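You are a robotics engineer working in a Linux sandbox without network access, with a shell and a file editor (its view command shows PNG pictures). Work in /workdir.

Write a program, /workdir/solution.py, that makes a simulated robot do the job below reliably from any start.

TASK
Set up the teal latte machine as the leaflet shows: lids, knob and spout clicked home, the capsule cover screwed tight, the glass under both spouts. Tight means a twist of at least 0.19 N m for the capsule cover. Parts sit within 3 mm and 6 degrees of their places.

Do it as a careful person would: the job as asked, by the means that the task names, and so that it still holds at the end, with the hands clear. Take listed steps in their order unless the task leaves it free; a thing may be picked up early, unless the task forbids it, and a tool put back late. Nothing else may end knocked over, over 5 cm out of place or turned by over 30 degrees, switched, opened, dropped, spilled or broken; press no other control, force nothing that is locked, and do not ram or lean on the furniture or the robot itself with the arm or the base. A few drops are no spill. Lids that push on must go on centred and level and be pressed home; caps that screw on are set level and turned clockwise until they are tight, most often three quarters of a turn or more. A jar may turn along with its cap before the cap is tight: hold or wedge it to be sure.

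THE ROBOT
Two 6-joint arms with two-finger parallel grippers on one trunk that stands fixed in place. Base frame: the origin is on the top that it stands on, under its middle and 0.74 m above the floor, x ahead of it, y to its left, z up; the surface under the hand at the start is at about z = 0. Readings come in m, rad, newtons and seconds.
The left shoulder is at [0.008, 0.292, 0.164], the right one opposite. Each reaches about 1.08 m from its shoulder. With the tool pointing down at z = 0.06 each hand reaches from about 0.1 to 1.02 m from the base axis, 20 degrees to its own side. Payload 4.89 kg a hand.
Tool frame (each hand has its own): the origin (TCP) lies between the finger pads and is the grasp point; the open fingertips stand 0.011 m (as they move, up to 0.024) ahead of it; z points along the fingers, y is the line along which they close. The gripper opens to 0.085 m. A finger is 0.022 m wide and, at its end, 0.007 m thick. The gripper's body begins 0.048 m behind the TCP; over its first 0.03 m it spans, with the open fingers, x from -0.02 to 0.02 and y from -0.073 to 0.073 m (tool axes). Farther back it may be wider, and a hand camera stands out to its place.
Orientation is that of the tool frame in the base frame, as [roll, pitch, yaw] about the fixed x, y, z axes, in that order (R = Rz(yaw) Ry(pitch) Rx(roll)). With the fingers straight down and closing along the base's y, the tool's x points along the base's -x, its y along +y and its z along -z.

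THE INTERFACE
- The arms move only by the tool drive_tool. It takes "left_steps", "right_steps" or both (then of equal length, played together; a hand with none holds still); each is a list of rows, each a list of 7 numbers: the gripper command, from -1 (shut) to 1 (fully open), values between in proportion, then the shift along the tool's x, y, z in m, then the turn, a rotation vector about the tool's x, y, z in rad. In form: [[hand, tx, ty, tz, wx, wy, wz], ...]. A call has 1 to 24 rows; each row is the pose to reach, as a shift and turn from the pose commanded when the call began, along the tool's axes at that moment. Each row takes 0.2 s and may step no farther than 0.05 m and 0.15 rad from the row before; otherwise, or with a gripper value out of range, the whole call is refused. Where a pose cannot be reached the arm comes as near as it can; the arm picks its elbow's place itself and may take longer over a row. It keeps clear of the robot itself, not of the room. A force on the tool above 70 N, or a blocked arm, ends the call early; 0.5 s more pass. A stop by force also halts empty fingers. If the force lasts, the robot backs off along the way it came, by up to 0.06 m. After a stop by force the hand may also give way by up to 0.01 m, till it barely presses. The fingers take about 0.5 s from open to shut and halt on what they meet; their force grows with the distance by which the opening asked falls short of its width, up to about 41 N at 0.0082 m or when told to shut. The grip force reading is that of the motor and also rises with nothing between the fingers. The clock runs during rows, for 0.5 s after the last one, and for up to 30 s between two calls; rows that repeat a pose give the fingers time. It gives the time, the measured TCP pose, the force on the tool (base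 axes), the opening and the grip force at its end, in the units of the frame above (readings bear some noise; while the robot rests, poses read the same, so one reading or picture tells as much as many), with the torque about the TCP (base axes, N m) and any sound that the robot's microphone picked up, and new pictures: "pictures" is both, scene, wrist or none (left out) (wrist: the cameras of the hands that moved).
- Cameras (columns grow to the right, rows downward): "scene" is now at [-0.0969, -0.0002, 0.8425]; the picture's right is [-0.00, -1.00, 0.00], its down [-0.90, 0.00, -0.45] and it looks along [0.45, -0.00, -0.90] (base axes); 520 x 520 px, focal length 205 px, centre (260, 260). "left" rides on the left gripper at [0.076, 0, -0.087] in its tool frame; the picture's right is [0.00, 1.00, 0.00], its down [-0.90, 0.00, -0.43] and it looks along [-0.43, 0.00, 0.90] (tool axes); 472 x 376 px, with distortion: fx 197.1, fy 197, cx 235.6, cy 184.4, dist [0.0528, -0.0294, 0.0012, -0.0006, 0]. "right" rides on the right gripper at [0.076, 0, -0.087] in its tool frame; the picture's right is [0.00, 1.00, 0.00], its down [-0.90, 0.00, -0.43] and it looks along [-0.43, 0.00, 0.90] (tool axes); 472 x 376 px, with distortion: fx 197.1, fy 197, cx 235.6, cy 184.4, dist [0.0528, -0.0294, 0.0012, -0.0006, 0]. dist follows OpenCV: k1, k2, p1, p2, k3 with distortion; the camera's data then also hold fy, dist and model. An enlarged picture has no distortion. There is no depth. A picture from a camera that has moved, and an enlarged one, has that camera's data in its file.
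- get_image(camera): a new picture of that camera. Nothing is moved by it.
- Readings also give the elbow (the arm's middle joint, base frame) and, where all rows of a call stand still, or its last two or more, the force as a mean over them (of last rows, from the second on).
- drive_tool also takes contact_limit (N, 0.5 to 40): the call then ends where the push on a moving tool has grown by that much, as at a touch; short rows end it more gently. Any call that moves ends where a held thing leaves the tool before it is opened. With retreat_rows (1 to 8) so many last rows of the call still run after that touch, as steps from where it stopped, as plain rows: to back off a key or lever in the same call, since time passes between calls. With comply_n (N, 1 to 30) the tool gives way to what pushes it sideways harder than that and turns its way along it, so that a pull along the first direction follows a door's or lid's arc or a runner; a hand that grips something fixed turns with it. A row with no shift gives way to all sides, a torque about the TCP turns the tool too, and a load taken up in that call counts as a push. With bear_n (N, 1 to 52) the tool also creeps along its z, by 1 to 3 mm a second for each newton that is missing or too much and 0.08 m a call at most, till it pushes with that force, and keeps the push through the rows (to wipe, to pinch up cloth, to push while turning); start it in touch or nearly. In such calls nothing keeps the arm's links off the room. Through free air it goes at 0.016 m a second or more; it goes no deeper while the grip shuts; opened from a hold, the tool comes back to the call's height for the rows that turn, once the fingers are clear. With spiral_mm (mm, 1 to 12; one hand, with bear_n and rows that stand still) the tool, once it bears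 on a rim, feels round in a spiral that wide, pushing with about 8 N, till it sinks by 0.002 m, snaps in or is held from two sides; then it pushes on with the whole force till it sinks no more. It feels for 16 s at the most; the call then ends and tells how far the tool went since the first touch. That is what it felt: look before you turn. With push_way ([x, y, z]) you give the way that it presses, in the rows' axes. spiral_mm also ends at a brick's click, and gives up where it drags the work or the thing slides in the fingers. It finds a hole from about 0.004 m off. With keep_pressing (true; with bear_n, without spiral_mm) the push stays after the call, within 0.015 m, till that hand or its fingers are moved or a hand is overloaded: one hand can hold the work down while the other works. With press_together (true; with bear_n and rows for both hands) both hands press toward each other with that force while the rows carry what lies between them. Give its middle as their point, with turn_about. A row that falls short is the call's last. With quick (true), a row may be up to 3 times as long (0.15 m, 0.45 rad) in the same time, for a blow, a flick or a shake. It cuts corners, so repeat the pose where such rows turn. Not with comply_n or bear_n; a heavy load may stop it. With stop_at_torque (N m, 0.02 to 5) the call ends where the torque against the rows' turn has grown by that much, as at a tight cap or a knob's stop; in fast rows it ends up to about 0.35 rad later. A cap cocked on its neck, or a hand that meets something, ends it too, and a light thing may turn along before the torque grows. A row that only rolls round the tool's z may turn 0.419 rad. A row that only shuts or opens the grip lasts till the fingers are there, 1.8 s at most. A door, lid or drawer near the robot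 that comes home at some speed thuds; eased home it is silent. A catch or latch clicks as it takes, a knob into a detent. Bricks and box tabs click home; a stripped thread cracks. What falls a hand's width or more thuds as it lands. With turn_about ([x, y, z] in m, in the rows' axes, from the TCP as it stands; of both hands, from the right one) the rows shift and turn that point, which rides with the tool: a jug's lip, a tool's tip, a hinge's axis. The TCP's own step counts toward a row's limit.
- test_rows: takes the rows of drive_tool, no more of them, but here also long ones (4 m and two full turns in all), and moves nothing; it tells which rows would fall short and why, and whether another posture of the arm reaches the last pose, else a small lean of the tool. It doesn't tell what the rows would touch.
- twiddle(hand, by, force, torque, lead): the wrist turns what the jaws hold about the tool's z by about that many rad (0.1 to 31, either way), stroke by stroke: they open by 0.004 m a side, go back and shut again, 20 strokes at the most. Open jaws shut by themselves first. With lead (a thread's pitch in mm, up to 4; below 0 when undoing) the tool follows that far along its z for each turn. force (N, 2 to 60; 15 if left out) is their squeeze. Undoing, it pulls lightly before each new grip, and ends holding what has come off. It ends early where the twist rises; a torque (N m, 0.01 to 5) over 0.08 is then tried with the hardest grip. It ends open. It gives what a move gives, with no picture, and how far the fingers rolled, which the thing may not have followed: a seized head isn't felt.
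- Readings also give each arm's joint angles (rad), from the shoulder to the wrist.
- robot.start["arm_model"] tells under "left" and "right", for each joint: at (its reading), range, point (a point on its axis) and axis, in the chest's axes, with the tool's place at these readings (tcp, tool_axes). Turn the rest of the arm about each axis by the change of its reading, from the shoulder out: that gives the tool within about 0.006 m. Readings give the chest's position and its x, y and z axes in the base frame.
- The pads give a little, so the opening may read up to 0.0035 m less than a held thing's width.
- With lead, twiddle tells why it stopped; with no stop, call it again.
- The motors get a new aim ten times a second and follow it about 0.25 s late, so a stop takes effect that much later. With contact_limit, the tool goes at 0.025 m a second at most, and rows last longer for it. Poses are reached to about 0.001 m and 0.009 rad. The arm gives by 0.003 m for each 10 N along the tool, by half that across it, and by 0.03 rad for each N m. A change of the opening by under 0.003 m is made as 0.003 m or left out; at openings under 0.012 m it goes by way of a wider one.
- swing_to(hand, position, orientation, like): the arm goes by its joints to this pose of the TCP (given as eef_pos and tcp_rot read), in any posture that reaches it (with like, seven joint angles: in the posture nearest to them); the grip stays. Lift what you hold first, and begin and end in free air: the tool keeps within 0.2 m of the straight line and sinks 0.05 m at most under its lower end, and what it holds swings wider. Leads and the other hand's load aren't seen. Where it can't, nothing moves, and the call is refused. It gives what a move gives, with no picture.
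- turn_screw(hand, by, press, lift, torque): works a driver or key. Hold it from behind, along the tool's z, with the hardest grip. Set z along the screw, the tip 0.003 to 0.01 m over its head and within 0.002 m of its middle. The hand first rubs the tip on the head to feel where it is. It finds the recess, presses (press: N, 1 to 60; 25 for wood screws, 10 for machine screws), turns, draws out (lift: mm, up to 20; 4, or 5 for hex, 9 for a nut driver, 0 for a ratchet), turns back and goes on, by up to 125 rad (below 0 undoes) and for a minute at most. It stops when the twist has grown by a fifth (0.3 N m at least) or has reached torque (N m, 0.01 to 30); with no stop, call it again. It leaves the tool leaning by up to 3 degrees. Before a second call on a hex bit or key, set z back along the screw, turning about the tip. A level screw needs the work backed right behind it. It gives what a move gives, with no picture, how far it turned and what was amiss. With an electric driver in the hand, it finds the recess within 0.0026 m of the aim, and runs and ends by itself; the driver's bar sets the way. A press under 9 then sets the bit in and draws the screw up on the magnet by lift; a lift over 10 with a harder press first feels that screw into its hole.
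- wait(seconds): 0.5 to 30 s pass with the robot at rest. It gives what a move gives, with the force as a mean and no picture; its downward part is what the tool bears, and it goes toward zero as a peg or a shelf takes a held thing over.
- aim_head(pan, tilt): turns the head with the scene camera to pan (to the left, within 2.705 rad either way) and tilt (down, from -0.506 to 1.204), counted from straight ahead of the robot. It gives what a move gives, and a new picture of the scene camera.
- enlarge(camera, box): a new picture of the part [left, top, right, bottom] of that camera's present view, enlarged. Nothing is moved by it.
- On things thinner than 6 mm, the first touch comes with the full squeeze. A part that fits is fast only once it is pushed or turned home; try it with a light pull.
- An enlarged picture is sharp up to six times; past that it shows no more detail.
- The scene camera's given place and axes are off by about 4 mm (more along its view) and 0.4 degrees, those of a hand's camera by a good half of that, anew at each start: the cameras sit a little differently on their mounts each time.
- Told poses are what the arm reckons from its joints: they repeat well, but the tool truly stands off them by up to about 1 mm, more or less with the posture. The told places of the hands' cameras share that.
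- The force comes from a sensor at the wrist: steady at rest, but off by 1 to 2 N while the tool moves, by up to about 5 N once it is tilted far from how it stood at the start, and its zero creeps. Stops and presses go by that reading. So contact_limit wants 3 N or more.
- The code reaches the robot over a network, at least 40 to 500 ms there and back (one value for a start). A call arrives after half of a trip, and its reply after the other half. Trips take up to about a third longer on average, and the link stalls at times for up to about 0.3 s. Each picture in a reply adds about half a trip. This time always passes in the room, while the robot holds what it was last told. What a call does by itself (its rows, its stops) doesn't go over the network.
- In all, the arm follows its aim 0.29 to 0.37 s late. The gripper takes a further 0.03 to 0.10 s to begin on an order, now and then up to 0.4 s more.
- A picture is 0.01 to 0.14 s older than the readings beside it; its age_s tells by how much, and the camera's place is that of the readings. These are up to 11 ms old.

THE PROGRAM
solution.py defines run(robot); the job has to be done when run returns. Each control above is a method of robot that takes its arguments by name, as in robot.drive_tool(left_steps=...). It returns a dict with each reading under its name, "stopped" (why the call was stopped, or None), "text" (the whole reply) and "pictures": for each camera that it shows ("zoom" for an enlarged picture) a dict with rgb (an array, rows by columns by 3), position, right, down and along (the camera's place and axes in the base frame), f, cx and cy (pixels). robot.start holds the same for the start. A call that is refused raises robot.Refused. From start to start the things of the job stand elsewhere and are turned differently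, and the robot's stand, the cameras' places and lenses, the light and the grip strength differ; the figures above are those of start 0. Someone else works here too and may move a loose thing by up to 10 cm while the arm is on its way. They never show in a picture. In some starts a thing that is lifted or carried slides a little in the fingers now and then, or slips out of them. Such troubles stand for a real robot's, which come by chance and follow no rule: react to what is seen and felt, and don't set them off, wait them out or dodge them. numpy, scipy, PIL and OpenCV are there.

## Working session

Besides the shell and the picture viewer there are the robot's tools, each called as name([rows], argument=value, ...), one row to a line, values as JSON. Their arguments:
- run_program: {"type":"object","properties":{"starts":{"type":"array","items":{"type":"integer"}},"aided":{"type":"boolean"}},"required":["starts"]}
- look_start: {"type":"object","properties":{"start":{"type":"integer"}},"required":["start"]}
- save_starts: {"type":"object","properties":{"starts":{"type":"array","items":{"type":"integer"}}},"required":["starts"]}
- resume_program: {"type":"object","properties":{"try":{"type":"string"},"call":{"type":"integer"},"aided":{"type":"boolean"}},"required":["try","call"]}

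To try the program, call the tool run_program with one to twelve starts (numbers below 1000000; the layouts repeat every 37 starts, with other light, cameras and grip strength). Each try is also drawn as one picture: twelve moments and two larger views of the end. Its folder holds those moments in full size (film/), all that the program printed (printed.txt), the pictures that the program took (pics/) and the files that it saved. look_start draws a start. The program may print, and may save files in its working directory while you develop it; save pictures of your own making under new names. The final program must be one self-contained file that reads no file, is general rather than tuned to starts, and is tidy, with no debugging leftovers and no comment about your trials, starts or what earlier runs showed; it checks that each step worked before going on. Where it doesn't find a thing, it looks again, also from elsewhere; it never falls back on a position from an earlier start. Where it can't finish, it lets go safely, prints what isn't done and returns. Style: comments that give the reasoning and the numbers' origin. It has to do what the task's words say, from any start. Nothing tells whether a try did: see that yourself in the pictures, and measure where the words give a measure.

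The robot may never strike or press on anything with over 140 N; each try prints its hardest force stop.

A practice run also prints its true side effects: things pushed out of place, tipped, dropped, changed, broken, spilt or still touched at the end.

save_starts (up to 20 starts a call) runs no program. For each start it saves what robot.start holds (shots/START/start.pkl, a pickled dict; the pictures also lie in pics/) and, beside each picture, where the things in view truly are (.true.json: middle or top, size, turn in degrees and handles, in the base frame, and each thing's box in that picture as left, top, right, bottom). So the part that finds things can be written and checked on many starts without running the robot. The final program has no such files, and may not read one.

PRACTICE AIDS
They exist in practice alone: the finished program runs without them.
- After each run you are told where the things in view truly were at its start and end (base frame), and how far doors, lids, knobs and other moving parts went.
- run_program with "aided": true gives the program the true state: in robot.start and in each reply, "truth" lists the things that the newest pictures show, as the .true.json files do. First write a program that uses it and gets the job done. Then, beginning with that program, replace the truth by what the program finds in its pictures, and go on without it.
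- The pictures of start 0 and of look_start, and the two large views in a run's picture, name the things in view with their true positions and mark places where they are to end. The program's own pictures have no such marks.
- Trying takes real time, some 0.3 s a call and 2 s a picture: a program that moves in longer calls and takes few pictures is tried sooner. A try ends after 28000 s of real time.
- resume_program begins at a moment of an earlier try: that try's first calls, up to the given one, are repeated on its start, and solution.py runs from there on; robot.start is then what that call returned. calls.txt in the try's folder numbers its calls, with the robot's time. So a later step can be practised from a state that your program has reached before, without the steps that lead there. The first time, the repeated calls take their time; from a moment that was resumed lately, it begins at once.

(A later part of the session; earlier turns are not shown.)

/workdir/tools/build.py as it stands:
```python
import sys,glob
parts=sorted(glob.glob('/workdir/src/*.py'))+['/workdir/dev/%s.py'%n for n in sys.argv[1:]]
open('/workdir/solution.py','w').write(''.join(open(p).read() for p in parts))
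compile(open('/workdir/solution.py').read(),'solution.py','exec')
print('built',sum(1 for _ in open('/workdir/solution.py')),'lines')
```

```bash
cd /workdir && python3 tools/build.py; for r in 049_start1131 049_start1141; do echo == $r; grep -n "route\|leaflet" runs/$r/trace.txt | cut -c1-190; awk '/== take froth knob/,/== take milk spout/' runs/$r/trace.txt | cut -c1-220 | head -50; done
```

```text
built 2642 lines
== 049_start1131
3:        0.81 leaflet [572.64 -21.75   0.  ] lean 0 vs truth [-1.36 -1.75  0.  ] -0.1
5:        0.45 leaflet [ 577.29 -441.98    0.  ] lean 0 vs truth [   3.29 -421.98    0.  ] 0.9
31:    mount [-1.47 -2.34  2.15] [-0.15  0.02  0.13] machine vs truth [-1.08  0.29  0.07] -0.3 leaflet vs truth [-1.35 -1.74  0.  ] -0.1
36:    mount [-0.56  0.77  1.41] [-0.09  0.    0.15] machine vs truth [-0.53  0.72 -0.1 ] -0.1 leaflet vs truth [-1.35 -1.74  0.  ] -0.1
38:        0.81 leaflet [572.58 -20.     0.  ] lean 0 vs truth [-1.42 -0.    0.  ] -0.2
39:        0.46 leaflet [682.19 421.18   0.  ] lean 0 vs truth [108.19 441.18   0.  ] -0.1
40:    mount [-0.52  0.94 -3.71] [ 0.23 -0.12  0.1 ] machine vs truth [-0.53  0.72 -0.1 ] -0.1 leaflet vs truth [12.06  3.52 -0.1 ] -0.4
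42:    #25 review scene leaflet met 0.99 moved 13.9 DOUBT
76:    #76 review scene leaflet met 0.86 moved 3.6 
77:    #76 review scene leaflet met 0.95 moved 7.5 DOUBT
78:    #76 review scene leaflet met 0.65 moved 7.0 DOUBT
79:    #76 review scene leaflet met 0.62 moved 4.1 
81:        0.78 leaflet [572.48 -20.04   0.  ] lean 0 vs truth [-1.52 -0.04  0.  ] 0.2
82:        0.53 leaflet [ 582.9  -110.01    0.  ] lean 0 vs truth [  8.9  -90.01   0.  ] -0.5
83:        0.49 leaflet [584.81 230.61   0.  ] lean 0 vs truth [ 10.81 250.61   0.  ] 0.0
84:    #76 review scene leaflet met 0.47 moved 3.4 
85:    #76 review scene leaflet met 0.74 moved 6.2 DOUBT
86:    #76 review scene leaflet met 0.76 moved 3.0 
87:    #76 review scene leaflet met 0.45 moved 6.6 DOUBT
88:    #76 review scene leaflet met 0.67 moved 5.9 DOUBT
89:    #76 review scene leaflet met 0.70 moved 3.4 
90:    #76 review scene leaflet met 0.68 moved 9.5 DOUBT
91:    #76 review scene leaflet met 0.86 moved 3.6 
92:    #76 review scene leaflet met 0.95 moved 15.0 DOUBT
93:    #76 review scene leaflet met 0.39 moved 6.5 DOUBT
94:    #76 review scene leaflet met 0.53 moved 3.5 
95:    #76 review scene leaflet met 0.62 moved 4.2 
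96:    #76 review scene leaflet met 0.44 moved 6.4 DOUBT
97:    #76 review scene leaflet met 0.62 moved 3.8 
98:    #76 review scene leaflet met 0.70 moved 4.5 
99:    #76 review scene leaflet met 0.47 moved 3.7 
100:    #76 review scene leaflet met 0.74 moved 7.2 DOUBT
101:    #76 review scene leaflet met 0.76 moved 2.2 
102:    #76 review scene leaflet met 0.42 moved 6.2 DOUBT
103:    #76 review scene leaflet met 0.67 moved 6.3 DOUBT
104:    #76 review scene leaflet met 0.70 moved 3.0 
105:    #76 review scene leaflet met 0.68 moved 9.4 DOUBT
106:    #76 review scene leaflet met 0.86 moved 3.5 
107:    #76 review scene leaflet met 0.95 moved 15.0 DOUBT
108:    #76 review scene leaflet met 0.39 moved 6.0 DOUBT
109:    #76 review scene leaflet met 0.53 moved 3.7 
110:    #76 review scene leaflet met 0.62 moved 4.8 
111:    #76 review scene leaflet met 0.52 moved 8.3 DOUBT
112:    #76 review scene leaflet met 0.62 moved 4.6 
113:    #76 review scene leaflet met 0.71 moved 5.6 DOUBT
114:    #76 review scene leaflet met 0.59 moved 8.4 DOUBT
115:    #76 review scene leaflet met 0.63 moved 0.3 
116:    #76 review scene leaflet met 0.65 moved 15.1 DOUBT
117:    #76 review scene leaflet met 0.83 moved 13.5 DOUBT
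118:    #76 review scene leaflet met 0.93 moved 3.4 
119:    #76 review scene leaflet met 0.92 moved 12.1 DOUBT
120:    #76 review scene leaflet met 0.52 moved 1.6 
121:    #76 review scene leaflet met 0.62 moved 0.1 
122:    #76 review scene leaflet met 0.62 moved 14.4 DOUBT
123:    #76 review scene leaflet met 0.62 moved 4.1 
124:    #76 review scene leaflet met 0.72 moved 3.6 
125:    #76 review scene leaflet met 0.72 moved 14.5 DOUBT
126:    #76 review scene leaflet met 0.40 moved 1.8 
127:    #76 review scene leaflet met 0.47 moved 2.7 
128:    #76 review scene leaflet met 0.70 moved 15.0 DOUBT
131:    #76 route drip tray start gap 10.3 end gap 23.7 least 8.8 top 114 leaflet vs truth [-1.48 -0.06  0.  ] 0.2
150:    #104 review scene leaflet met 0.84 moved 9.0 DOUBT
151:    #104 review scene leaflet met 0.99 moved 7.6 DOUBT
152:    #104 review scene leaflet met 0.67 moved 7.7 DOUBT
153:    #104 review scene leaflet met 0.70 moved 6.0 DOUBT
155:        0.85 leaflet [572.34 -19.92   0.  ] lean 0 vs truth [-1.66  0.08  0.  ] -0.0
156:        0.56 leaflet [ 571.23 -189.53    0.  ] lean 0 vs truth [  -2.77 -169.53    0.  ] -0.0
157:        0.52 leaflet [572.06 230.2    0.  ] lean 0 vs truth [ -1.94 250.2    0.  ] -0.5
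158:    #104 review scene leaflet met 0.55 moved 8.2 DOUBT
159:    #104 review scene leaflet met 0.80 moved 7.1 DOUBT
160:    #104 review scene leaflet met 0.78 moved 2.0 
161:    #104 review scene leaflet met 0.53 moved 7.1 DOUBT
162:    #104 review scene leaflet met 0.74 moved 7.3 DOUBT
163:    #104 review scene leaflet met 0.72 moved 2.8 
164:    #104 review scene leaflet met 0.76 moved 9.0 DOUBT
165:    #104 review scene leaflet met 0.84 moved 9.0 DOUBT
166:    #104 review scene leaflet met 0.93 moved 4.2 
167:    #104 review scene leaflet met 0.43 moved 5.6 DOUBT
168:    #104 review scene leaflet met 0.60 moved 5.9 DOUBT
169:    #104 review scene leaflet met 0.62 moved 4.5 
170:    #104 review scene leaflet met 0.49 moved 4.1 
171:    #104 review scene leaflet met 0.62 moved 5.3 DOUBT
172:    #104 review scene leaflet met 0.62 moved 1.5 
173:    #104 review scene leaflet met 0.55 moved 7.5 DOUBT
174:    #104 review scene leaflet met 0.80 moved 6.5 DOUBT
175:    #104 review scene leaflet met 0.78 moved 2.4 
176:    #104 review scene leaflet met 0.53 moved 6.8 DOUBT
177:    #104 review scene leaflet met 0.74 moved 7.1 DOUBT
178:    #104 review scene leaflet met 0.73 moved 2.9 
179:    #104 review scene leaflet met 0.76 moved 9.2 DOUBT
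180:    #104 review scene leaflet met 0.84 moved 9.1 DOUBT
181:    #104 review scene leaflet met 0.93 moved 4.2 
182:    #104 review scene leaflet met 0.43 moved 6.1 DOUBT
183:    #104 review scene leaflet met 0.60 moved 6.5 DOUBT
184:    #104 review scene leaflet met 0.62 moved 4.0 
185:    #104 review scene leaflet met 0.49 moved 5.0 DOUBT
186:    #104 review scene leaflet met 0.62 moved 6.2 DOUBT
187:    #104 review scene leaflet met 0.62 moved 2.4 
188:    #104 review scene leaflet met 0.76 moved 10.4 DOUBT
189:    #104 review scene leaflet met 0.83 moved 10.5 DOUBT
190:    #104 review scene leaflet met 0.99 moved 14.0 DOUBT
191:    #104 review scene leaflet met 0.43 moved 6.1 DOUBT
192:    #104 review scene leaflet met 0.60 moved 7.6 DOUBT
193:    #104 review scene leaflet met 0.61 moved 2.8 
194:    #104 review scene leaflet met 0.43 moved 6.2 DOUBT
195:    #104 review scene leaflet met 0.62 moved 6.9 DOUBT
196:    #104 review scene leaflet met 0.63 moved 3.6 
197:    #104 review scene leaflet met 0.57 moved 6.9 DOUBT
198:    #104 review scene leaflet met 0.63 moved 6.5 DOUBT
199:    #104 review scene leaflet met 0.65 moved 3.3 
200:    #104 review scene leaflet met 0.33 moved 1.8 DOUBT
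201:    #104 review scene leaflet met 0.53 moved 8.5 DOUBT
202:    #104 review scene leaflet met 0.56 moved 4.4 
213:    #124 review scene leaflet met 0.77 moved 3.2 
214:    #124 review scene leaflet met 0.50 moved 2.5 
215:    #124 review scene leaflet met 0.76 moved 10.8 DOUBT
216:    #124 review scene leaflet met 0.64 moved 5.7 DOUBT
218:        0.60 leaflet [573.73 150.18   0.  ] lean 0 vs truth [ -0.27 170.18   0.  ] -0.8
219:        0.45 leaflet [573.41 -18.07   0.  ] lean 0 vs truth [-0.59  1.93  0.  ] -2.5
220:        0.45 leaflet [ 586.64 -443.63    0.  ] lean 0 vs truth [  12.64 -423.63    0.  ] 0.6
221:    #124 review scene leaflet met 0.44 moved 4.9 
222:    #124 review scene leaflet met 0.71 moved 5.4 DOUBT
223:    #124 review scene leaflet met 0.73 moved 2.9 
224:    #124 review scene leaflet met 0.46 moved 7.4 DOUBT
225:    #124 review scene leaflet met 0.64 moved 6.9 DOUBT
226:    #124 review scene leaflet met 0.65 moved 3.4 
227:    #124 review scene leaflet met 0.74 moved 9.6 DOUBT
228:    #124 review scene leaflet met 0.77 moved 3.2 
229:    #124 review scene leaflet met 0.79 moved 4.2 
230:    #124 review scene leaflet met 0.47 moved 4.5 
231:    #124 review scene leaflet met 0.65 moved 6.5 DOUBT
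232:    #124 review scene leaflet met 0.60 moved 3.3 
233:    #124 review scene leaflet met 0.53 moved 4.6 
234:    #124 review scene leaflet met 0.66 moved 6.1 DOUBT
235:    #124 review scene leaflet met 0.62 moved 2.4 
236:    #124 review scene leaflet met 0.00 moved 0.0 DOUBT
237:    #124 review scene leaflet met 0.53 moved 6.9 DOUBT
238:    #124 review scene leaflet met 0.47 moved 9.0 DOUBT
239:    #124 review scene leaflet met 0.44 moved 4.3 
240:    #124 review scene leaflet met 0.53 moved 5.0 
241:    #124 review scene leaflet met 0.62 moved 5.1 DOUBT
242:    #124 review scene leaflet met 0.43 moved 2.8 
243:    #124 review scene leaflet met 0.71 moved 3.9 
244:    #124 review scene leaflet met 0.73 moved 3.8 
245:    #124 review scene leaflet met 0.46 moved 5.9 DOUBT
246:    #124 review scene leaflet met 0.64 moved 6.4 DOUBT
247:    #124 review scene leaflet met 0.65 moved 3.1 
248:    #124 review scene leaflet met 0.74 moved 10.8 DOUBT
249:    #124 review scene leaflet met 0.77 moved 4.5 
250:    #124 review scene leaflet met 0.99 moved 13.9 DOUBT
251:    #124 review scene leaflet met 0.41 moved 2.5 
252:    #124 review scene leaflet met 0.77 moved 7.4 DOUBT
253:    #124 review scene leaflet met 0.73 moved 10.3 DOUBT
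254:    #124 review scene leaflet met 0.46 moved 5.0 DOUBT
255:    #124 review scene leaflet met 0.36 moved 1.2 DOUBT
256:    #124 review scene leaflet met 0.65 moved 7.3 DOUBT
257:    #124 review scene leaflet met 0.61 moved 7.6 DOUBT
258:    #124 review scene leaflet met 0.50 moved 0.1 
259:    #124 review scene leaflet met 0.99 moved 15.8 DOUBT
260:    #124 review scene leaflet met 0.31 moved 5.3 DOUBT
261:    #124 review scene leaflet met 0.67 moved 10.0 DOUBT
262:    #124 review scene leaflet met 0.65 moved 1.5 
263:    #124 review scene leaflet met 0.36 moved 3.3 DOUBT
264:    #124 review scene leaflet met 0.65 moved 12.0 DOUBT
265:    #124 review scene leaflet met 0.67 moved 9.7 DOUBT
268:    #124 route drip grid start gap 26.2 end gap 22.5 least 20.1 top 207 leaflet vs truth [-1.35  0.15  0.  ] -0.2
283:    #143 review scene leaflet met 0.77 moved 3.1 
284:    #143 review scene leaflet met 0.50 moved 3.2 
285:    #143 review scene leaflet met 0.73 moved 12.6 DOUBT
286:    #143 review scene leaflet met 0.66 moved 7.2 DOUBT
288:        0.61 leaflet [571.99 150.41   0.  ] lean 0 vs truth [ -2.01 170.41   0.  ] -0.2
289:        0.46 leaflet [574.81 -17.68   0.  ] lean 0 vs truth [0.81 2.32 0.  ] -3.0
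290:        0.46 leaflet [ 585.15 -443.08    0.  ] lean 0 vs truth [  11.15 -423.08    0.  ] 0.7
291:    #143 review scene leaflet met 0.49 moved 5.5 DOUBT
292:    #143 review scene leaflet met 0.69 moved 5.9 DOUBT
293:    #143 review scene leaflet met 0.69 moved 3.0 
294:    #143 review scene leaflet met 0.49 moved 6.8 DOUBT
295:    #143 review scene leaflet met 0.65 moved 6.5 DOUBT
296:    #143 review scene leaflet met 0.65 moved 3.4 
297:    #143 review scene leaflet met 0.76 moved 9.2 DOUBT
298:    #143 review scene leaflet met 0.77 moved 3.1 
299:    #143 review scene leaflet met 0.78 moved 4.3 
300:    #143 review scene leaflet met 0.50 moved 6.2 DOUBT
301:    #143 review scene leaflet met 0.64 moved 6.5 DOUBT
302:    #143 review scene leaflet met 0.60 moved 2.4 
303:    #143 review scene leaflet met 0.53 moved 4.9 
304:    #143 review scene leaflet met 0.67 moved 6.4 DOUBT
305:    #143 review scene leaflet met 0.63 moved 2.7 
306:    #143 review scene leaflet met 0.45 moved 4.7 
307:    #143 review scene leaflet met 0.43 moved 8.0 DOUBT
308:    #143 review scene leaflet met 0.50 moved 10.2 DOUBT
309:    #143 review scene leaflet met 0.46 moved 6.3 DOUBT
310:    #143 review scene leaflet met 0.58 moved 6.4 DOUBT
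311:    #143 review scene leaflet met 0.60 moved 2.4 
312:    #143 review scene leaflet met 0.49 moved 6.1 DOUBT
313:    #143 review scene leaflet met 0.69 moved 7.0 DOUBT
314:    #143 review scene leaflet met 0.69 moved 1.8 
315:    #143 review scene leaflet met 0.49 moved 6.5 DOUBT
316:    #143 review scene leaflet met 0.65 moved 7.5 DOUBT
317:    #143 review scene leaflet met 0.65 moved 1.8 
318:    #143 review scene leaflet met 0.76 moved 10.8 DOUBT
319:    #143 review scene leaflet met 0.77 moved 4.9 
320:    #143 review scene leaflet met 0.99 moved 13.9 DOUBT
321:    #143 review scene leaflet met 0.44 moved 2.8 
322:    #143 review scene leaflet met 0.73 moved 11.6 DOUBT
323:    #143 review scene leaflet met 0.70 moved 12.6 DOUBT
324:    #143 review scene leaflet met 0.43 moved 4.1 
325:    #143 review scene leaflet met 0.37 moved 0.9 DOUBT
326:    #143 review scene leaflet met 0.65 moved 8.9 DOUBT
327:    #143 review scene leaflet met 0.61 moved 8.6 DOUBT
328:    #143 review scene leaflet met 0.51 moved 0.3 
329:    #143 review scene leaflet met 0.99 moved 17.3 DOUBT
330:    #143 review scene leaflet met 0.39 moved 6.8 DOUBT
331:    #143 review scene leaflet met 0.36 moved 4.4 DOUBT
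332:    #143 review scene leaflet met 0.65 moved 2.1 
333:    #143 review scene leaflet met 0.34 moved 4.0 DOUBT
334:    #143 review scene leaflet met 0.54 moved 2.3 
335:    #143 review scene leaflet met 0.68 moved 9.8 DOUBT
348:    #162 route water tank start gap -1.5 end gap 8.0 least -1.5 top 318 leaflet vs truth [-1.46  0.09  0.  ] -0.1
367:    #186 review scene leaflet met 0.88 moved 3.4 
368:    #186 review scene leaflet met 0.63 moved 2.6 
369:    #186 review scene leaflet met 0.65 moved 3.1 
370:    #186 review scene leaflet met 0.36 moved 7.6 DOUBT
372:        0.44 leaflet [669.55 418.29   0.  ] lean 0 vs truth [ 95.55 438.29   0.  ] -0.7
373:        0.43 leaflet [600.67 405.42   0.  ] lean 0 vs truth [ 26.67 425.42   0.  ] -0.7
374:        0.33 leaflet [592.45 -16.71   0.  ] lean 0 vs truth [18.45  3.29  0.  ] -7.0
375:    #186 review scene leaflet met 0.32 moved 4.9 DOUBT
376:    #186 review scene leaflet met 0.55 moved 4.3 
377:    #186 review scene leaflet met 0.59 moved 5.6 DOUBT
378:    #186 review scene leaflet met 0.39 moved 5.1 DOUBT
379:    #186 review scene leaflet met 0.56 moved 3.7 
380:    #186 review scene leaflet met 0.58 moved 3.9 
381:    #186 review scene leaflet met 0.63 moved 6.5 DOUBT
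382:    #186 review scene leaflet met 0.88 moved 3.4 
383:    #186 review scene leaflet met 0.88 moved 4.5 
384:    #186 review scene leaflet met 0.45 moved 4.3 
385:    #186 review scene leaflet met 0.65 moved 5.7 DOUBT
386:    #186 review scene leaflet met 0.70 moved 3.3 
387:    #186 review scene leaflet met 0.48 moved 4.4 
388:    #186 review scene leaflet met 0.60 moved 6.0 DOUBT
389:    #186 review scene leaflet met 0.65 moved 2.6 
390:    #186 review scene leaflet met 0.00 moved 0.0 DOUBT
391:    #186 review scene leaflet met 0.00 moved 0.0 DOUBT
392:    #186 review scene leaflet met 0.00 moved 0.0 DOUBT
393:    #186 review scene leaflet met 0.00 moved 0.0 DOUBT
< truncated lines 248-1324 >
... leaflet met 0.73 moved 9.7 DOUBT
256:    #109 review scene leaflet met 0.90 moved 9.9 DOUBT
257:    #109 review scene leaflet met 0.99 moved 14.3 DOUBT
266:    #128 review scene leaflet met 0.87 moved 8.3 DOUBT
267:    #128 review scene leaflet met 0.99 moved 9.2 DOUBT
268:    #128 review scene leaflet met 0.66 moved 12.9 DOUBT
269:    #128 review scene leaflet met 0.60 moved 1.1 
271:        0.80 leaflet [571.5  -80.39   0.  ] lean 0 vs truth [-1.5   0.61  0.  ] -0.0
272:        0.53 leaflet [ 572.89 -329.68    0.  ] lean 0 vs truth [  -0.11 -248.68    0.  ] 0.9
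273:        0.42 leaflet [ 626.91 -516.28    0.  ] lean 0 vs truth [  53.91 -435.28    0.  ] 1.1
274:    #128 review scene leaflet met 0.58 moved 7.3 DOUBT
275:    #128 review scene leaflet met 0.78 moved 6.5 DOUBT
276:    #128 review scene leaflet met 0.81 moved 2.1 
277:    #128 review scene leaflet met 0.56 moved 7.2 DOUBT
278:    #128 review scene leaflet met 0.82 moved 7.0 DOUBT
279:    #128 review scene leaflet met 0.84 moved 2.4 
280:    #128 review scene leaflet met 0.68 moved 7.8 DOUBT
281:    #128 review scene leaflet met 0.87 moved 8.3 DOUBT
282:    #128 review scene leaflet met 0.93 moved 4.7 
283:    #128 review scene leaflet met 0.42 moved 7.4 DOUBT
284:    #128 review scene leaflet met 0.59 moved 7.1 DOUBT
285:    #128 review scene leaflet met 0.61 moved 4.5 
286:    #128 review scene leaflet met 0.45 moved 9.3 DOUBT
287:    #128 review scene leaflet met 0.59 moved 6.2 DOUBT
288:    #128 review scene leaflet met 0.64 moved 15.5 DOUBT
289:    #128 review scene leaflet met 0.58 moved 6.6 DOUBT
290:    #128 review scene leaflet met 0.78 moved 5.8 DOUBT
291:    #128 review scene leaflet met 0.81 moved 2.7 
292:    #128 review scene leaflet met 0.56 moved 6.6 DOUBT
293:    #128 review scene leaflet met 0.82 moved 6.5 DOUBT
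294:    #128 review scene leaflet met 0.84 moved 2.7 
295:    #128 review scene leaflet met 0.68 moved 7.5 DOUBT
296:    #128 review scene leaflet met 0.87 moved 8.2 DOUBT
297:    #128 review scene leaflet met 0.93 moved 5.1 DOUBT
298:    #128 review scene leaflet met 0.42 moved 7.5 DOUBT
299:    #128 review scene leaflet met 0.59 moved 7.2 DOUBT
300:    #128 review scene leaflet met 0.61 moved 4.7 
301:    #128 review scene leaflet met 0.45 moved 9.6 DOUBT
302:    #128 review scene leaflet met 0.60 moved 6.4 DOUBT
303:    #128 review scene leaflet met 0.63 moved 3.9 
304:    #128 review scene leaflet met 0.38 moved 12.4 DOUBT
305:    #128 review scene leaflet met 0.59 moved 9.7 DOUBT
306:    #128 review scene leaflet met 0.57 moved 3.5 
307:    #128 review scene leaflet met 0.45 moved 10.3 DOUBT
308:    #128 review scene leaflet met 0.59 moved 7.3 DOUBT
309:    #128 review scene leaflet met 0.64 moved 15.7 DOUBT
310:    #128 review scene leaflet met 0.58 moved 5.0 DOUBT
311:    #128 review scene leaflet met 0.63 moved 5.2 DOUBT
312:    #128 review scene leaflet met 0.66 moved 14.8 DOUBT
313:    #128 review scene leaflet met 0.44 moved 4.1 
314:    #128 review scene leaflet met 0.46 moved 1.0 
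315:    #128 review scene leaflet met 0.60 moved 5.1 DOUBT
316:    #128 review scene leaflet met 0.00 moved 0.0 DOUBT
317:    #128 review scene leaflet met 0.68 moved 10.2 DOUBT
318:    #128 review scene leaflet met 0.47 moved 2.4 
321:    #128 route drip grid start gap 27.9 end gap 38.0 least 27.9 top 99 leaflet vs truth [11.51 -4.07  0.  ] -0.4
331:    #144 review scene leaflet met 0.97 moved 0.3 
342:    #160 review scene leaflet met 0.98 moved 0.6 
345:    #160 route drip grid start gap 25.5 end gap 22.5 least 22.5 top 138 leaflet vs truth [10.69 -3.59  0.  ] -0.4
359:    #175 review scene leaflet met 0.93 moved 1.0 
371:    #193 route water tank start gap 43.7 end gap 8.0 least 8.0 top 274 leaflet vs truth [11.51 -4.19  0.  ] -0.4
389:    #212 review scene leaflet met 0.98 moved 14.0 DOUBT
398:    #223 route tank lid start gap 31.8 end gap 16.5 least 16.5 top 224 leaflet vs truth [-1.66  0.46  0.  ] 0.0
441:    #277 review scene leaflet met 0.88 moved 8.5 DOUBT
442:    #277 review scene leaflet met 0.99 moved 9.0 DOUBT
443:    #277 review scene leaflet met 0.63 moved 11.1 DOUBT
444:    #277 review scene leaflet met 0.62 moved 4.5 
446:        0.80 leaflet [571.6  -80.52   0.  ] lean 0 vs truth [-1.4   0.48  0.  ] 0.0
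447:        0.53 leaflet [ 571.17 -248.4     0.  ] lean 0 vs truth [  -1.83 -167.4     0.  ] 0.3
448:        0.43 leaflet [ 612.4  -512.03    0.  ] lean 0 vs truth [  39.4  -431.03    0.  ] 1.3
449:    #277 review scene leaflet met 0.57 moved 6.9 DOUBT
450:    #277 review scene leaflet met 0.77 moved 6.0 DOUBT
451:    #277 review scene leaflet met 0.82 moved 2.3 
452:    #277 review scene leaflet met 0.54 moved 6.8 DOUBT
453:    #277 review scene leaflet met 0.82 moved 6.7 DOUBT
454:    #277 review scene leaflet met 0.84 moved 2.5 
455:    #277 review scene leaflet met 0.68 moved 7.8 DOUBT
456:    #277 review scene leaflet met 0.88 moved 8.5 DOUBT
457:    #277 review scene leaflet met 0.93 moved 5.0 
458:    #277 review scene leaflet met 0.42 moved 7.6 DOUBT
459:    #277 review scene leaflet met 0.59 moved 7.3 DOUBT
460:    #277 review scene leaflet met 0.60 moved 4.5 
461:    #277 review scene leaflet met 0.39 moved 8.2 DOUBT
462:    #277 review scene leaflet met 0.59 moved 6.6 DOUBT
463:    #277 review scene leaflet met 0.63 moved 15.1 DOUBT
464:    #277 review scene leaflet met 0.57 moved 6.7 DOUBT
465:    #277 review scene leaflet met 0.77 moved 5.8 DOUBT
466:    #277 review scene leaflet met 0.82 moved 2.6 
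467:    #277 review scene leaflet met 0.54 moved 6.5 DOUBT
468:    #277 review scene leaflet met 0.82 moved 6.4 DOUBT
469:    #277 review scene leaflet met 0.84 moved 2.8 
470:    #277 review scene leaflet met 0.68 moved 7.5 DOUBT
471:    #277 review scene leaflet met 0.88 moved 8.2 DOUBT
472:    #277 review scene leaflet met 0.93 moved 5.1 DOUBT
473:    #277 review scene leaflet met 0.42 moved 7.4 DOUBT
474:    #277 review scene leaflet met 0.59 moved 7.1 DOUBT
475:    #277 review scene leaflet met 0.57 moved 3.7 
476:    #277 review scene leaflet met 0.40 moved 6.7 DOUBT
477:    #277 review scene leaflet met 0.58 moved 6.4 DOUBT
478:    #277 review scene leaflet met 0.63 moved 15.3 DOUBT
479:    #277 review scene leaflet met 0.68 moved 8.9 DOUBT
480:    #277 review scene leaflet met 0.88 moved 9.5 DOUBT
481:    #277 review scene leaflet met 0.93 moved 4.9 
482:    #277 review scene leaflet met 0.42 moved 8.2 DOUBT
483:    #277 review scene leaflet met 0.59 moved 8.0 DOUBT
484:    #277 review scene leaflet met 0.62 moved 15.4 DOUBT
485:    #277 review scene leaflet met 0.40 moved 9.3 DOUBT
486:    #277 review scene leaflet met 0.59 moved 6.9 DOUBT
487:    #277 review scene leaflet met 0.63 moved 14.8 DOUBT
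488:    #277 review scene leaflet met 0.54 moved 6.8 DOUBT
489:    #277 review scene leaflet met 0.62 moved 5.9 DOUBT
490:    #277 review scene leaflet met 0.64 moved 14.0 DOUBT
491:    #277 review scene leaflet met 0.28 moved 6.4 DOUBT
492:    #277 review scene leaflet met 0.51 moved 8.3 DOUBT
493:    #277 review scene leaflet met 0.51 moved 0.2 
496:    #277 route capsule start gap 18.8 end gap 33.0 least 18.8 top 252 leaflet vs truth [11.62 -4.22  0.  ] -0.4
520:    #310 review scene leaflet met 0.93 moved 0.1 
523:    #310 route capsule cover start gap 42.9 end gap 19.2 least 19.0 top 265 leaflet vs truth [11.55 -4.21  0.  ] -0.4
556:    #349 review scene leaflet met 0.92 moved 1.5 
557:    #349 review scene leaflet met 0.85 moved 11.3 DOUBT
558:    #349 review scene leaflet met 0.37 moved 5.0 DOUBT
559:    #349 review scene leaflet met 0.37 moved 1.0 DOUBT
561:        0.66 leaflet [570.55  11.14   0.  ] lean 0 vs truth [-2.45 92.14  0.  ] 0.0
562:        0.33 leaflet [ 627.03 -337.8     0.  ] lean 0 vs truth [  54.03 -256.8     0.  ] -0.3
563:        0.32 leaflet [598.34 166.77   0.  ] lean 0 vs truth [ 25.34 247.77   0.  ] -16.6
564:    #349 review scene leaflet met 0.67 moved 6.5 DOUBT
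565:    #349 review scene leaflet met 0.82 moved 5.2 DOUBT
566:    #349 review scene leaflet met 0.82 moved 17.0 DOUBT
567:    #349 review scene leaflet met 0.72 moved 7.6 DOUBT
568:    #349 review scene leaflet met 0.76 moved 2.4 
569:    #349 review scene leaflet met 0.82 moved 16.4 DOUBT
570:    #349 review scene leaflet met 0.89 moved 8.5 DOUBT
571:    #349 review scene leaflet met 0.92 moved 1.5 
572:    #349 review scene leaflet met 0.92 moved 14.9 DOUBT
573:    #349 review scene leaflet met 0.64 moved 7.8 DOUBT
574:    #349 review scene leaflet met 0.67 moved 1.6 
575:    #349 review scene leaflet met 0.64 moved 14.9 DOUBT
576:    #349 review scene leaflet met 0.55 moved 1.9 
577:    #349 review scene leaflet met 0.63 moved 1.5 
578:    #349 review scene leaflet met 0.63 moved 15.0 DOUBT
579:    #349 review scene leaflet met 0.55 moved 9.1 DOUBT
580:    #349 review scene leaflet met 0.65 moved 8.4 DOUBT
581:    #349 review scene leaflet met 0.63 moved 4.6 
582:    #349 review scene leaflet met 0.59 moved 8.2 DOUBT
583:    #349 review scene leaflet met 0.79 moved 9.6 DOUBT
584:    #349 review scene leaflet met 0.69 moved 3.0 
585:    #349 review scene leaflet met 0.58 moved 7.6 DOUBT
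586:    #349 review scene leaflet met 0.80 moved 7.8 DOUBT
587:    #349 review scene leaflet met 0.82 moved 3.7 
588:    #349 review scene leaflet met 0.44 moved 3.8 
589:    #349 review scene leaflet met 0.88 moved 11.9 DOUBT
590:    #349 review scene leaflet met 0.88 moved 3.6 
591:    #349 review scene leaflet met 0.30 moved 6.7 DOUBT
592:    #349 review scene leaflet met 0.56 moved 8.2 DOUBT
593:    #349 review scene leaflet met 0.59 moved 5.5 DOUBT
594:    #349 review scene leaflet met 0.22 moved 5.6 DOUBT
595:    #349 review scene leaflet met 0.22 moved 0.6 DOUBT
596:    #349 review scene leaflet met 0.18 moved 1.1 DOUBT
597:    #349 review scene leaflet met 0.33 moved 4.3 DOUBT
598:    #349 review scene leaflet met 0.37 moved 3.7 DOUBT
599:    #349 review scene leaflet met 0.30 moved 3.3 DOUBT
600:    #349 review scene leaflet met 0.39 moved 4.8 DOUBT
601:    #349 review scene leaflet met 0.38 moved 0.9 DOUBT
602:    #349 review scene leaflet met 0.34 moved 1.3 DOUBT
603:    #349 review scene leaflet met 0.42 moved 9.5 DOUBT
604:    #349 review scene leaflet met 0.41 moved 1.5 
605:    #349 review scene leaflet met 0.41 moved 8.1 DOUBT
606:    #349 review scene leaflet met 0.00 moved 0.0 DOUBT
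607:    #349 review scene leaflet met 0.00 moved 0.0 DOUBT
608:    #349 review scene leaflet met 0.00 moved 0.0 DOUBT
611:    #349 route milk container start gap 38.1 end gap 18.5 least 18.5 top 180 leaflet vs truth [10.64 -3.05  0.  ] -0.2
625:    #364 review scene leaflet met 0.94 moved 0.6 
634:    #379 review scene leaflet met 0.93 moved 0.9 
637:    #379 route frothing lid start gap 44.5 end gap 18.0 least 18.0 top 171 leaflet vs truth [11.53 -4.2   0.  ] -0.4
655:    #401 review scene leaflet met 0.95 moved 1.1 
669:    #418 review scene leaflet met 0.94 moved 0.9 
672:    #418 route suction tube start gap 1.9 end gap 33.0 least 1.9 top 304 leaflet vs truth [11.38 -4.05  0.  ] -0.4
693:    #451 review scene leaflet met 0.93 moved 0.2 
696:    #451 route froth knob start gap 35.2 end gap 33.0 least 24.0 top 211 leaflet vs truth [11.54 -4.23  0.  ] -0.4
731:    #497 review scene leaflet met 0.93 moved 0.0 
734:    #497 route milk spout start gap 24.1 end gap 7.5 least 7.5 top 205 leaflet vs truth [11.58 -4.23  0.  ] -0.4
768:    #528 route glass start gap 42.4 end gap 19.7 least 19.7 top 146 leaflet vs truth [11.58 -4.23  0.  ] -0.4
#438 t=793 == take froth knob [right cost 5.8 tilt -15 w 28]
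    #441 measure froth knob met 0.88 moved [ 0.42 -1.56  0.23] [-0.   -0.   -0.01] vs truth [ 0.02 -0.3   0.09] 0.0
    #444 measure froth knob met 0.88 moved [-0.19 -0.16  0.28] [-0.   -0.    0.02] vs truth [-0.17 -0.46  0.14] -0.0
    #447 measure_load froth knob met 0.88 moved [-0.1  -0.08  0.12] [ 0.01 -0.01  0.  ] vs truth [-0.57 -0.53 -0.01] 0.0
    #448 review scene machine met 0.74 moved 0.2 
    #449 review scene drying block met 0.89 moved 1.8 
    #450 review scene glass met 0.86 moved 1.3 
    #451 review scene leaflet met 0.93 moved 0.2 
#451 t=814 == hand_on froth knob [right cost 5.8 tilt -15 w 28] 
#451 t=814 == put froth knob [right cost 4.5 tilt -15 w 28]
    #451 route froth knob start gap 35.2 end gap 33.0 least 24.0 top 211 leaflet vs truth [11.54 -4.23  0.  ] -0.4
    #454 measure_load froth knob met 0.85 moved [0.03 0.04 0.14] [-0.01  0.   -0.  ] vs truth [ 0.62 -0.53  0.61] 0.0
    #455 whole met 0.82 x [-0.95 -0.6   0.3  -0.06  0.06 -0.  ]
    #455 whole met 0.66 x [-0.87 -0.06  0.27  0.24  0.06 -0.54]
    #455 whole met 0.50 x [-2.18 -0.13  0.16  0.15 -0.05 -0.68]
    #455 whole met 0.66 x [-0.72 -0.11  0.36  0.16 -0.06  0.09]
    #461 t=837 drive_tool right p=[ 324.1 -177.6  162.5] F=[-0.1 -1.6  1.3] M=[ 0.23 -0.04 -0.07] w=27.9 ff=36.0 stopped in row 17 (right hand): TOUCH
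    froth knob: load - goal [0.92 0.27 0.24] F=[-0.1 -1.6  1.3]
    #462 t=839 drive_tool right p=[ 324.5 -177.6  162.3] F=[-1.4 -1.9  9. ] M=[ 0.13  0.02 -0.05] w=27.9 ff=36.4 
    #463 t=841 drive_tool right p=[ 324.6 -177.5  162.2] F=[-1.8 -3.2 17.4] M=[ 0.15  0.1  -0.05] w=27.9 ff=35.7 
    #464 t=843 drive_tool right p=[ 324.9 -177.7  161.3] F=[-2.4 -4.1 24.4] M=[ 0.18  0.18 -0.07] w=27.9 ff=35.8 
    #465 t=844 drive_tool right p=[ 324.1 -177.4  161.9] F=[ 0.3 -2.   3.6] M=[ 0.25 -0.03 -0.08] w=27.9 ff=35.9 
#467 t=849 == finish right froth knob 
#467 t=849 == press_with_fingertips right froth knob
    #471 t=857 drive_tool right p=[ 317.6 -179.7  178.2] F=[-0.6 -0.2  0.9] M=[ 0.04 -0.06  0.02] w=0.0 ff=28.1 stopped in row 9 (right hand): TOUCH
    #472 t=858 drive_tool right p=[ 317.9 -179.7  178. ] F=[-1.6 -0.8  8.2] M=[-0.01  0.02  0.02] w=0.0 ff=32.5 
    #473 t=860 drive_tool right p=[ 318.  -179.7  177.8] F=[-2.  -1.7 15.7] M=[-0.03  0.01  0.03] w=0.0 ff=32.8 
    #474 t=862 drive_tool right p=[ 318.1 -179.9  177.8] F=[-3.5 -2.5 23.4] M=[-0.09  0.09  0.03] w=0.0 ff=32.8 
    #475 t=864 drive_tool right p=[ 318.2 -179.9  177.7] F=[-4.4 -3.  28.8] M=[-0.09  0.11  0.03] w=0.0 ff=32.7 
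    #476 t=866 drive_tool right p=[ 318.3 -179.9  176.6] F=[-6.5 -5.  34.8] M=[-0.11  0.14  0.01] w=0.0 ff=32.8 heard: snap
    #477 t=868 drive_tool right p=[ 317.9 -180.   177. ] F=[-0.8 -0.1  0.2] M=[ 0.03 -0.09  0.01] w=0.0 ff=32.8 
    #480 check froth knob met 0.83 moved [ 0.21 -0.25 -0.15] [-0.18  0.02 -0.03] vs truth [-0.71 -0.6   1.05] 0.0
    #481 review scene machine met 0.74 moved 0.4 
    #482 review right drying block met 0.78 moved 0.7 
    #483 review scene glass met 0.84 moved 1.3 
#483 t=871 == go_and_see right drip grid  
    #485 whole met 0.65 x [-0.53  0.33 -0.4  -0.03 -0.07 -0.12]
    #485 whole met 0.65 x [-0.53  0.32 -0.4  -0.03 -0.07 -0.12]
    #485 whole met 0.65 x [-0.53  0.32 -0.4  -0.03 -0.07 -0.12]
    #485 whole met 0.65 x [-0.53  0.33 -0.4  -0.03 -0.07 -0.12]
#485 t=876 == take milk spout [right cost 4.9 tilt 0 w 16]
```

```bash
cd /workdir && sed -n 128,200p src/e_find.py; sed -n 292,313p src/c_kit.py; grep -n "def box" -A22 src/b_shape.py; awk '/== take froth knob/,/== take milk spout/' runs/049_start1131/trace.txt | grep -v review | cut -c1-200 | head -24
```

```text
            out.append(best)
        return sorted(out, key=lambda guess: -guess[0])


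def middle_of(thing, pose):
    """A level frame in the middle of a thing."""
    return shift(*apply(pose, thing.shape.hull).mean(0))


def kept_level(thing, pose, found):
    """The pose, slid and turned over what it stands on as far as it was found to be."""
    before, after = middle_of(thing, pose), middle_of(thing, found)
    return standing(*after[:2, 3], yaw_of(found @ inv(pose)), before[2, 3]) @ inv(before) @ pose


def judge(views, thing, pose):
    """A thing's pose by the best of these views, the share of its edges that they meet, and how much they show.

    The last is 1 for each sharp view of the whole thing.
    """
    shares = np.array([visible(view, thing.shape, pose) for view in views])
    # A view is sharp with 0.8 pixels to the millimetre, or with 40 across the thing.
    scales = np.array([view.f / norm(view.pose[:3, 3] - pose[:3, 3]) for view in views])
    weights = shares ** 2 * np.minimum(1, scales * max(1 / 800, thing.radius / 60))
    best = [k for k in np.argsort(-weights)[:3] if shares[k] > .4]
    if not best:
        return pose, 0., 0.
    reaches = max(7, 60 * thing.radius), 5, 3, 2, 1.2
    fits = [refit(views[k], thing.shape, pose, GUESSED, reaches, middle_of(thing, pose)) for k in best]
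    met = np.average([met for _, met in fits], weights=weights[best])
    return kept_level(thing, pose, fits[0][0]), met, weights[best].sum()


def merit(met, shown):
    """The share of a thing's edges that are met, drawn towards chance where little of it shows."""
    return (met * shown + UNSEEN * .2) / (shown + .2)


def candidates(rests, views):
    """(merit, thing, pose) for all that looks like a thing in one of its rests, the best first."""
    guesses, judged = [], []
    for search in map(Search, views):
        for thing, rest, yaws in rests:
            guesses += [(rough, thing, pose) for rough, pose in search.guesses(thing, rest, yaws)[:3] if rough > .3]
    for _, thing, pose in sorted(guesses, key=lambda guess: -guess[0]):
        if not any(other is thing and alike(thing, pose, found) for _, other, found in judged):
            found, met, shown = judge(views, thing, pose)
            judged.append((merit(met, shown), thing, found))
    return sorted(judged, key=lambda candidate: -candidate[0])


def find_leaflet(view, pose):
    """The leaflet's pose by a view of the scene camera; this pose, if it doesn't show."""
    view.places = without(view.places, LEAFLET, ROOM)
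    fits = [(pose, SEEN), judge([view], LEAFLET, pose)]
    # Its panels repeat every 84 mm and have a printed frame: a fit that lies on those meets up to 0.9 of the edges.
    if fits[1][1] < .93:
        guesses = [pose] + [guess for *_, guess in candidates([(LEAFLET, *LEAFLET.rests[0])], [view])[:2]]
        fits += [judge([view], LEAFLET, guess @ shift(.084 * step, back))
                 for guess in guesses for step in range(-2, 3) for back in (-.015, 0, .015)]
    return max(fits, key=lambda result: result[1] - .3 * norm(result[0][:3, 3] - pose[:3, 3]))[0]


def locate(view, thing, pose):
    """A thing's pose by a sharp view, from a guess up to 12 mm off, and the share of its edges met."""
    if not lies_flat(thing, pose):
        return seek(view, thing.shape, pose, STUCK, middle_of(thing, pose))
    found, met = seek(view, thing.shape, pose, ON_BENCH, middle_of(thing, pose))
    return kept_level(thing, pose, found), met


def identify(view, rests, hunch):
    """(merit, thing, pose) for the thing, in one of its rests, that best explains a sharp view of a hunch's place."""

# The tube and the spout are stuck in a wooden block, at these places; the spout sags in its hole.
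BLOCK = Thing('drying block', Shape().box(40, 20, 0, 36, (22.5, 0)).box(22.5, 20, 0, 26, (-40, 0)), colours=('brown',))
IN_BLOCK = {TUBE: shift(.0465, 0, .006), SPOUT: shift(-.0023, 0, .024) @ turn(y=-3 * DEG)}
TUBE.rests = SPOUT.rests = []

# The leaflet (A3) leans back by 28 degrees. Where it stands at first tells where its riser, the bench's
# walls and the pendant lamp are, and from where on the bench belongs to the neighbouring job.
LEAFLET = Thing('leaflet', Shape().box(210, 1, 0, 301, frame=shift(0, -.0925, .1) @ turn(x=-28.3 * DEG)),
                colours=('grey', 'cream'))
LEAFLET.rests = [(np.eye(4), (-120 * DEG, -60 * DEG))]
ROOM = Thing('room', Shape().box(220, 103, 0, 98, (0, -3), edges=None)
             .box(100, 900, 0, 1500, (-710, 0), edges=None).box(1500, 100, 0, 1500, (0, 195), edges=None)
             .box(300, 60, 0, 75, (740, -200), edges=None).box(300, 120, 0, 380, (880, 0), edges=None)
             .box(200, 400, 0, 200, (990, -300), edges=None)
             .drum(320, [(725, 0), (1400, 0)], (285, -630), edges=None, hides=False))

# In the base frame: the bench's top, and the mast of the scene camera.
BENCH = Thing('bench', Shape().box(2000, 2000, -100, 0, edges=None, hides=False))
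MAST = Thing('mast', Shape().drum(51, [(0, 0), (45, 0)], edges=None).drum(44, [(45, 0), (88, 0)], edges=None)
             .box(92, 28, 88, 108, (-17, 0), edges=None).rod(21, (-2, 0, 105), (-100, 0, 515), edges=None)
             .rod(45, (-100, 0, 500), (-130, 0, 900), edges=None, hides=False))
77:    def box(self, a, b, z0, z1, at=(0, 0), **more):
78-        return self.body(a, b, 0, [(z0, 0), (z1, 0)], at, **more)
79-
80-    def drum(self, r, levels, at=(0, 0), **more):
81-        return self.body(r, r, r, levels, at, **more)
82-
83-    def hollow(self, a, b, floor, top, wall):
84-        """Give a body that hides nothing by itself a floor and four walls that do. a, b: half its inner sizes."""
85-        blocks = list(self.blocks)
86-        self.box(a, b, 0, floor, edges=None)
87-        for side in (-1, 1):
88-            self.box(wall / 2, b + wall / 2, floor, top, (side * (a + wall / 2), 0), edges=None)
89-            self.box(a, wall / 2, floor, top, (0, side * (b + wall / 2)), edges=None)
90-        self.blocks = blocks
91-        return self
92-
93-    def mark(self, a, b, r, z, at=(0, 0), tone=0, face=1):
94-        """A closed line on a face that looks up (or, with face -1, down).
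95-
96-        Its tone is +1 if it is lighter inside, -1 if darker.
97-        """
98-        ring = rounded(a, b, r, 10 if r == a == b else 3 if r else 0)[::face]
99-        return self.line(np.vstack([ring, ring[:1]]) + at, z, tone, face)
#425 t=783 == take froth knob [right cost 6.1 tilt -15 w 28]
    #428 measure froth knob met 0.94 moved [ 1.13 -3.14  0.31] [-0.    0.    0.28] vs truth [ 0.26 -0.21  0.31] 0.0
    #434 measure_load froth knob met 0.85 moved [0.04 0.03 0.16] [ 0.01 -0.    0.  ] vs truth [ 0.58  0.28 -0.1 ] -0.0
    #436 search 1 rests, 1 views, 0.9 s
        0.80 leaflet [586.49 -24.11   0.  ] lean 0 vs truth [12.49 -4.11  0.  ] -0.6
        0.60 leaflet [571.89 150.36   0.  ] lean 0 vs truth [ -2.11 170.36   0.  ] -0.2
        0.43 leaflet [ 616.8  -450.73    0.  ] lean 0 vs truth [  42.8  -430.73    0.  ] 0.6
#436 t=800 == hand_on froth knob [right cost 6.1 tilt -15 w 28] 
#436 t=800 == put froth knob [right cost 4.5 tilt -15 w 28]
    #436 route froth knob start gap 22.1 end gap 33.0 least 21.7 top 211 leaflet vs truth [-1.4   0.07  0.  ] -0.1
    #439 measure_load froth knob met 0.87 moved [-0.01 -0.01  0.12] [0. 0. 0.] vs truth [ 0.48 -0.09 -0.44] 0.0
    #440 whole met 0.66 x [ 0.52  0.11 -0.56 -0.16  0.09  0.09]
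    #440 whole met 0.62 x [ 0.67  1.24 -0.01  0.04  0.04  0.86]
    #440 whole met 0.57 x [ 0.49  1.37 -0.63  0.11  0.09  0.08]
    #440 whole met 0.57 x [ 0.49  1.37 -0.63  0.12  0.09  0.08]
    #446 t=824 drive_tool right p=[ 299.2 -121.3  162.2] F=[-0.2  0.3  1.2] M=[-0.11  0.02  0.09] w=28.0 ff=37.9 stopped in row 16 (right hand): TOUCH
    froth knob: load - goal [-0.14  0.05  1.23] F=[-0.2  0.3  1.2]
    #447 t=826 drive_tool right p=[ 299.5 -121.2  161.9] F=[-1.4 -0.7  9.1] M=[-0.1   0.02  0.09] w=28.0 ff=37.2 
    #448 t=828 drive_tool right p=[ 300.2 -121.1  161.9] F=[-2.6 -1.7 17.6] M=[-0.17  0.16  0.09] w=28.0 ff=37.6 
    #449 t=829 drive_tool right p=[ 299.9 -120.9  160.7] F=[-3.1 -3.2 23.7] M=[-0.15  0.13  0.08] w=28.0 ff=37.5 heard: snap
    #450 t=831 drive_tool right p=[ 299.7 -121.8  160.9] F=[-0.3  0.8  0.3] M=[-0.05 -0.08  0.08] w=28.0 ff=37.3 
#452 t=835 == finish right froth knob 
    #453 check froth knob met 0.96 moved [-0.21 -0.28  0.65] [ 0.02 -0.18  0.  ] vs truth [-0.59 -0.15  1.04] -0.0
    #457 search 1 rests, 1 views, 0.7 s
```

```bash
cd /workdir && sed -i 's/if DEV.get(.stage.)==.review.: trace/if DEV.get("stage")=="review" and thing is not LEAFLET: trace/' dev/log.py && grep -n '"review"' dev/log.py | cut -c1-120; grep -h " route " runs/049_start1131/trace.txt | cut -c1-150; sed -n 1,30p src/e_find.py
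```

```text
95:    if DEV.get("stage")=="review" and thing is not LEAFLET: trace(f"    #{DEV['n']} review {DEV['log'][-1]['cam']} {t
    #76 route drip tray start gap 10.3 end gap 23.7 least 8.8 top 114 leaflet vs truth [-1.48 -0.06  0.  ] 0.2
    #124 route drip grid start gap 26.2 end gap 22.5 least 20.1 top 207 leaflet vs truth [-1.35  0.15  0.  ] -0.2
    #162 route water tank start gap -1.5 end gap 8.0 least -1.5 top 318 leaflet vs truth [-1.46  0.09  0.  ] -0.1
    #202 route tank lid start gap 30.5 end gap 16.5 least 16.5 top 226 leaflet vs truth [-1.41  0.12  0.  ] -0.2
    #245 route capsule start gap 35.5 end gap 33.0 least 31.2 top 252 leaflet vs truth [-1.44  0.13  0.  ] -0.1
    #275 route capsule cover start gap 40.9 end gap 19.2 least 18.9 top 260 leaflet vs truth [12.51 -4.06  0.  ] -0.6
    #309 route milk container start gap 47.2 end gap 18.5 least 18.5 top 148 leaflet vs truth [-1.39  0.13  0.  ] -0.1
    #342 route frothing lid start gap 31.0 end gap 38.0 least 28.8 top 146 leaflet vs truth [10.66  2.97  0.  ] -0.5
    #367 route frothing lid start gap 44.7 end gap 18.0 least 18.0 top 171 leaflet vs truth [13.09  3.6   0.  ] 0.1
    #404 route suction tube start gap 1.0 end gap 33.0 least 1.0 top 304 leaflet vs truth [-1.39  0.06  0.  ] -0.1
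    #436 route froth knob start gap 22.1 end gap 33.0 least 21.7 top 211 leaflet vs truth [-1.4   0.07  0.  ] -0.1
    #472 route milk spout start gap 20.9 end gap 7.5 least 7.5 top 206 leaflet vs truth [13.06  3.52  0.  ] 0.1
    #521 route glass start gap 50.0 end gap 20.2 least 20.2 top 264 leaflet vs truth [-1.39  0.06  0.  ] -0.1


# ---------------------------------------------------------- finding things

# The job's share of the bench, in cells of 1 cm.
CELLS = np.array([(x, y, 0) for x in np.arange(-.03, .7, .01) for y in np.arange(-.54, .63, .01)])
# Hues as log(red / green) and log(blue / green), less those of the bench's top in the same
# picture. That takes out the light and the camera's colour cast.
HUES = [('bench', 0, 0), ('clear', .03, .06), ('grey', .15, .12), ('cream', .19, .02), ('teal', -.3, .15),
        ('teal', -.1, .16), ('brown', .36, -.23), ('brown', .58, -.45), ('purple', .6, .85)]
# A shape that lies right has 0.6 to 0.9 of its edges met, one that lies wrong less than half.
SEEN = .5
# The merit of a right guess is 0.5 to 0.8; a wrong one gets near that only on another thing, which that then claims.
FOUND = .45
# How far a first guess may be off: shift (m) and turn (rad) in level axes, the camera's own errors included.
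GUESSED = np.array([5, 5, 1.5, .3, .3, 4]) * MM_DEG
# The same, as a rule and at the worst, by a camera whose mount is known: on the bench, and stuck in a hole or a seat.
ON_BENCH = np.array([[4, 4, .7, .15, .15, 3], [6, 6, .3, 0, 0, 5]]) * MM_DEG
STUCK = np.array([[3, 3, .7, 1.5, 1.5, 3], [3, 3, .7, 2.5, 2.5, 5]]) * MM_DEG
# Leaning on something, by a guess that is made in steps of 12 degrees.
HEAPED = np.array([[3, 3, 3, 3, 3, 3], [4, 4, 5, 6, 6, 4]]) * MM_DEG
# Just let go in its seat. Between the pads, with y from one to the other; a round head may also roll there.
LET_GO = np.array([[2, 2, 1.5, 1.5, 1.5, 2], [4, 4, 3, 4, 4, 4]]) * MM_DEG
IN_HAND = np.array([[.4, .6, .5, .4, .3, .5], [4, .6, 5, .6, 5, .6]]) * MM_DEG
BY_ITS_HEAD = np.array([[.4, .6, .5, .4, .3, .5], [4, .6, 5, 2, 3, 4]]) * MM_DEG
# Closing in on a seat: the whole machine, and then the host with its play.
AS_A_WHOLE = np.array([1.5, 1.5, .7, .15, .15, .7]) * MM_DEG
WITH_PLAY = np.array([[1, 1, .4, .1, .1, .7], [2, 2, .5, .2, .2, 1.2]]) * MM_DEG
# The grid after a jolt: in its tray, or with one side 6 mm up on the tray's rim.
JOLTED = np.array([[2, 2, 1.5, 2.5, 2.5, 2], [5, 5, 3, 5, 5, 6]]) * MM_DEG
```

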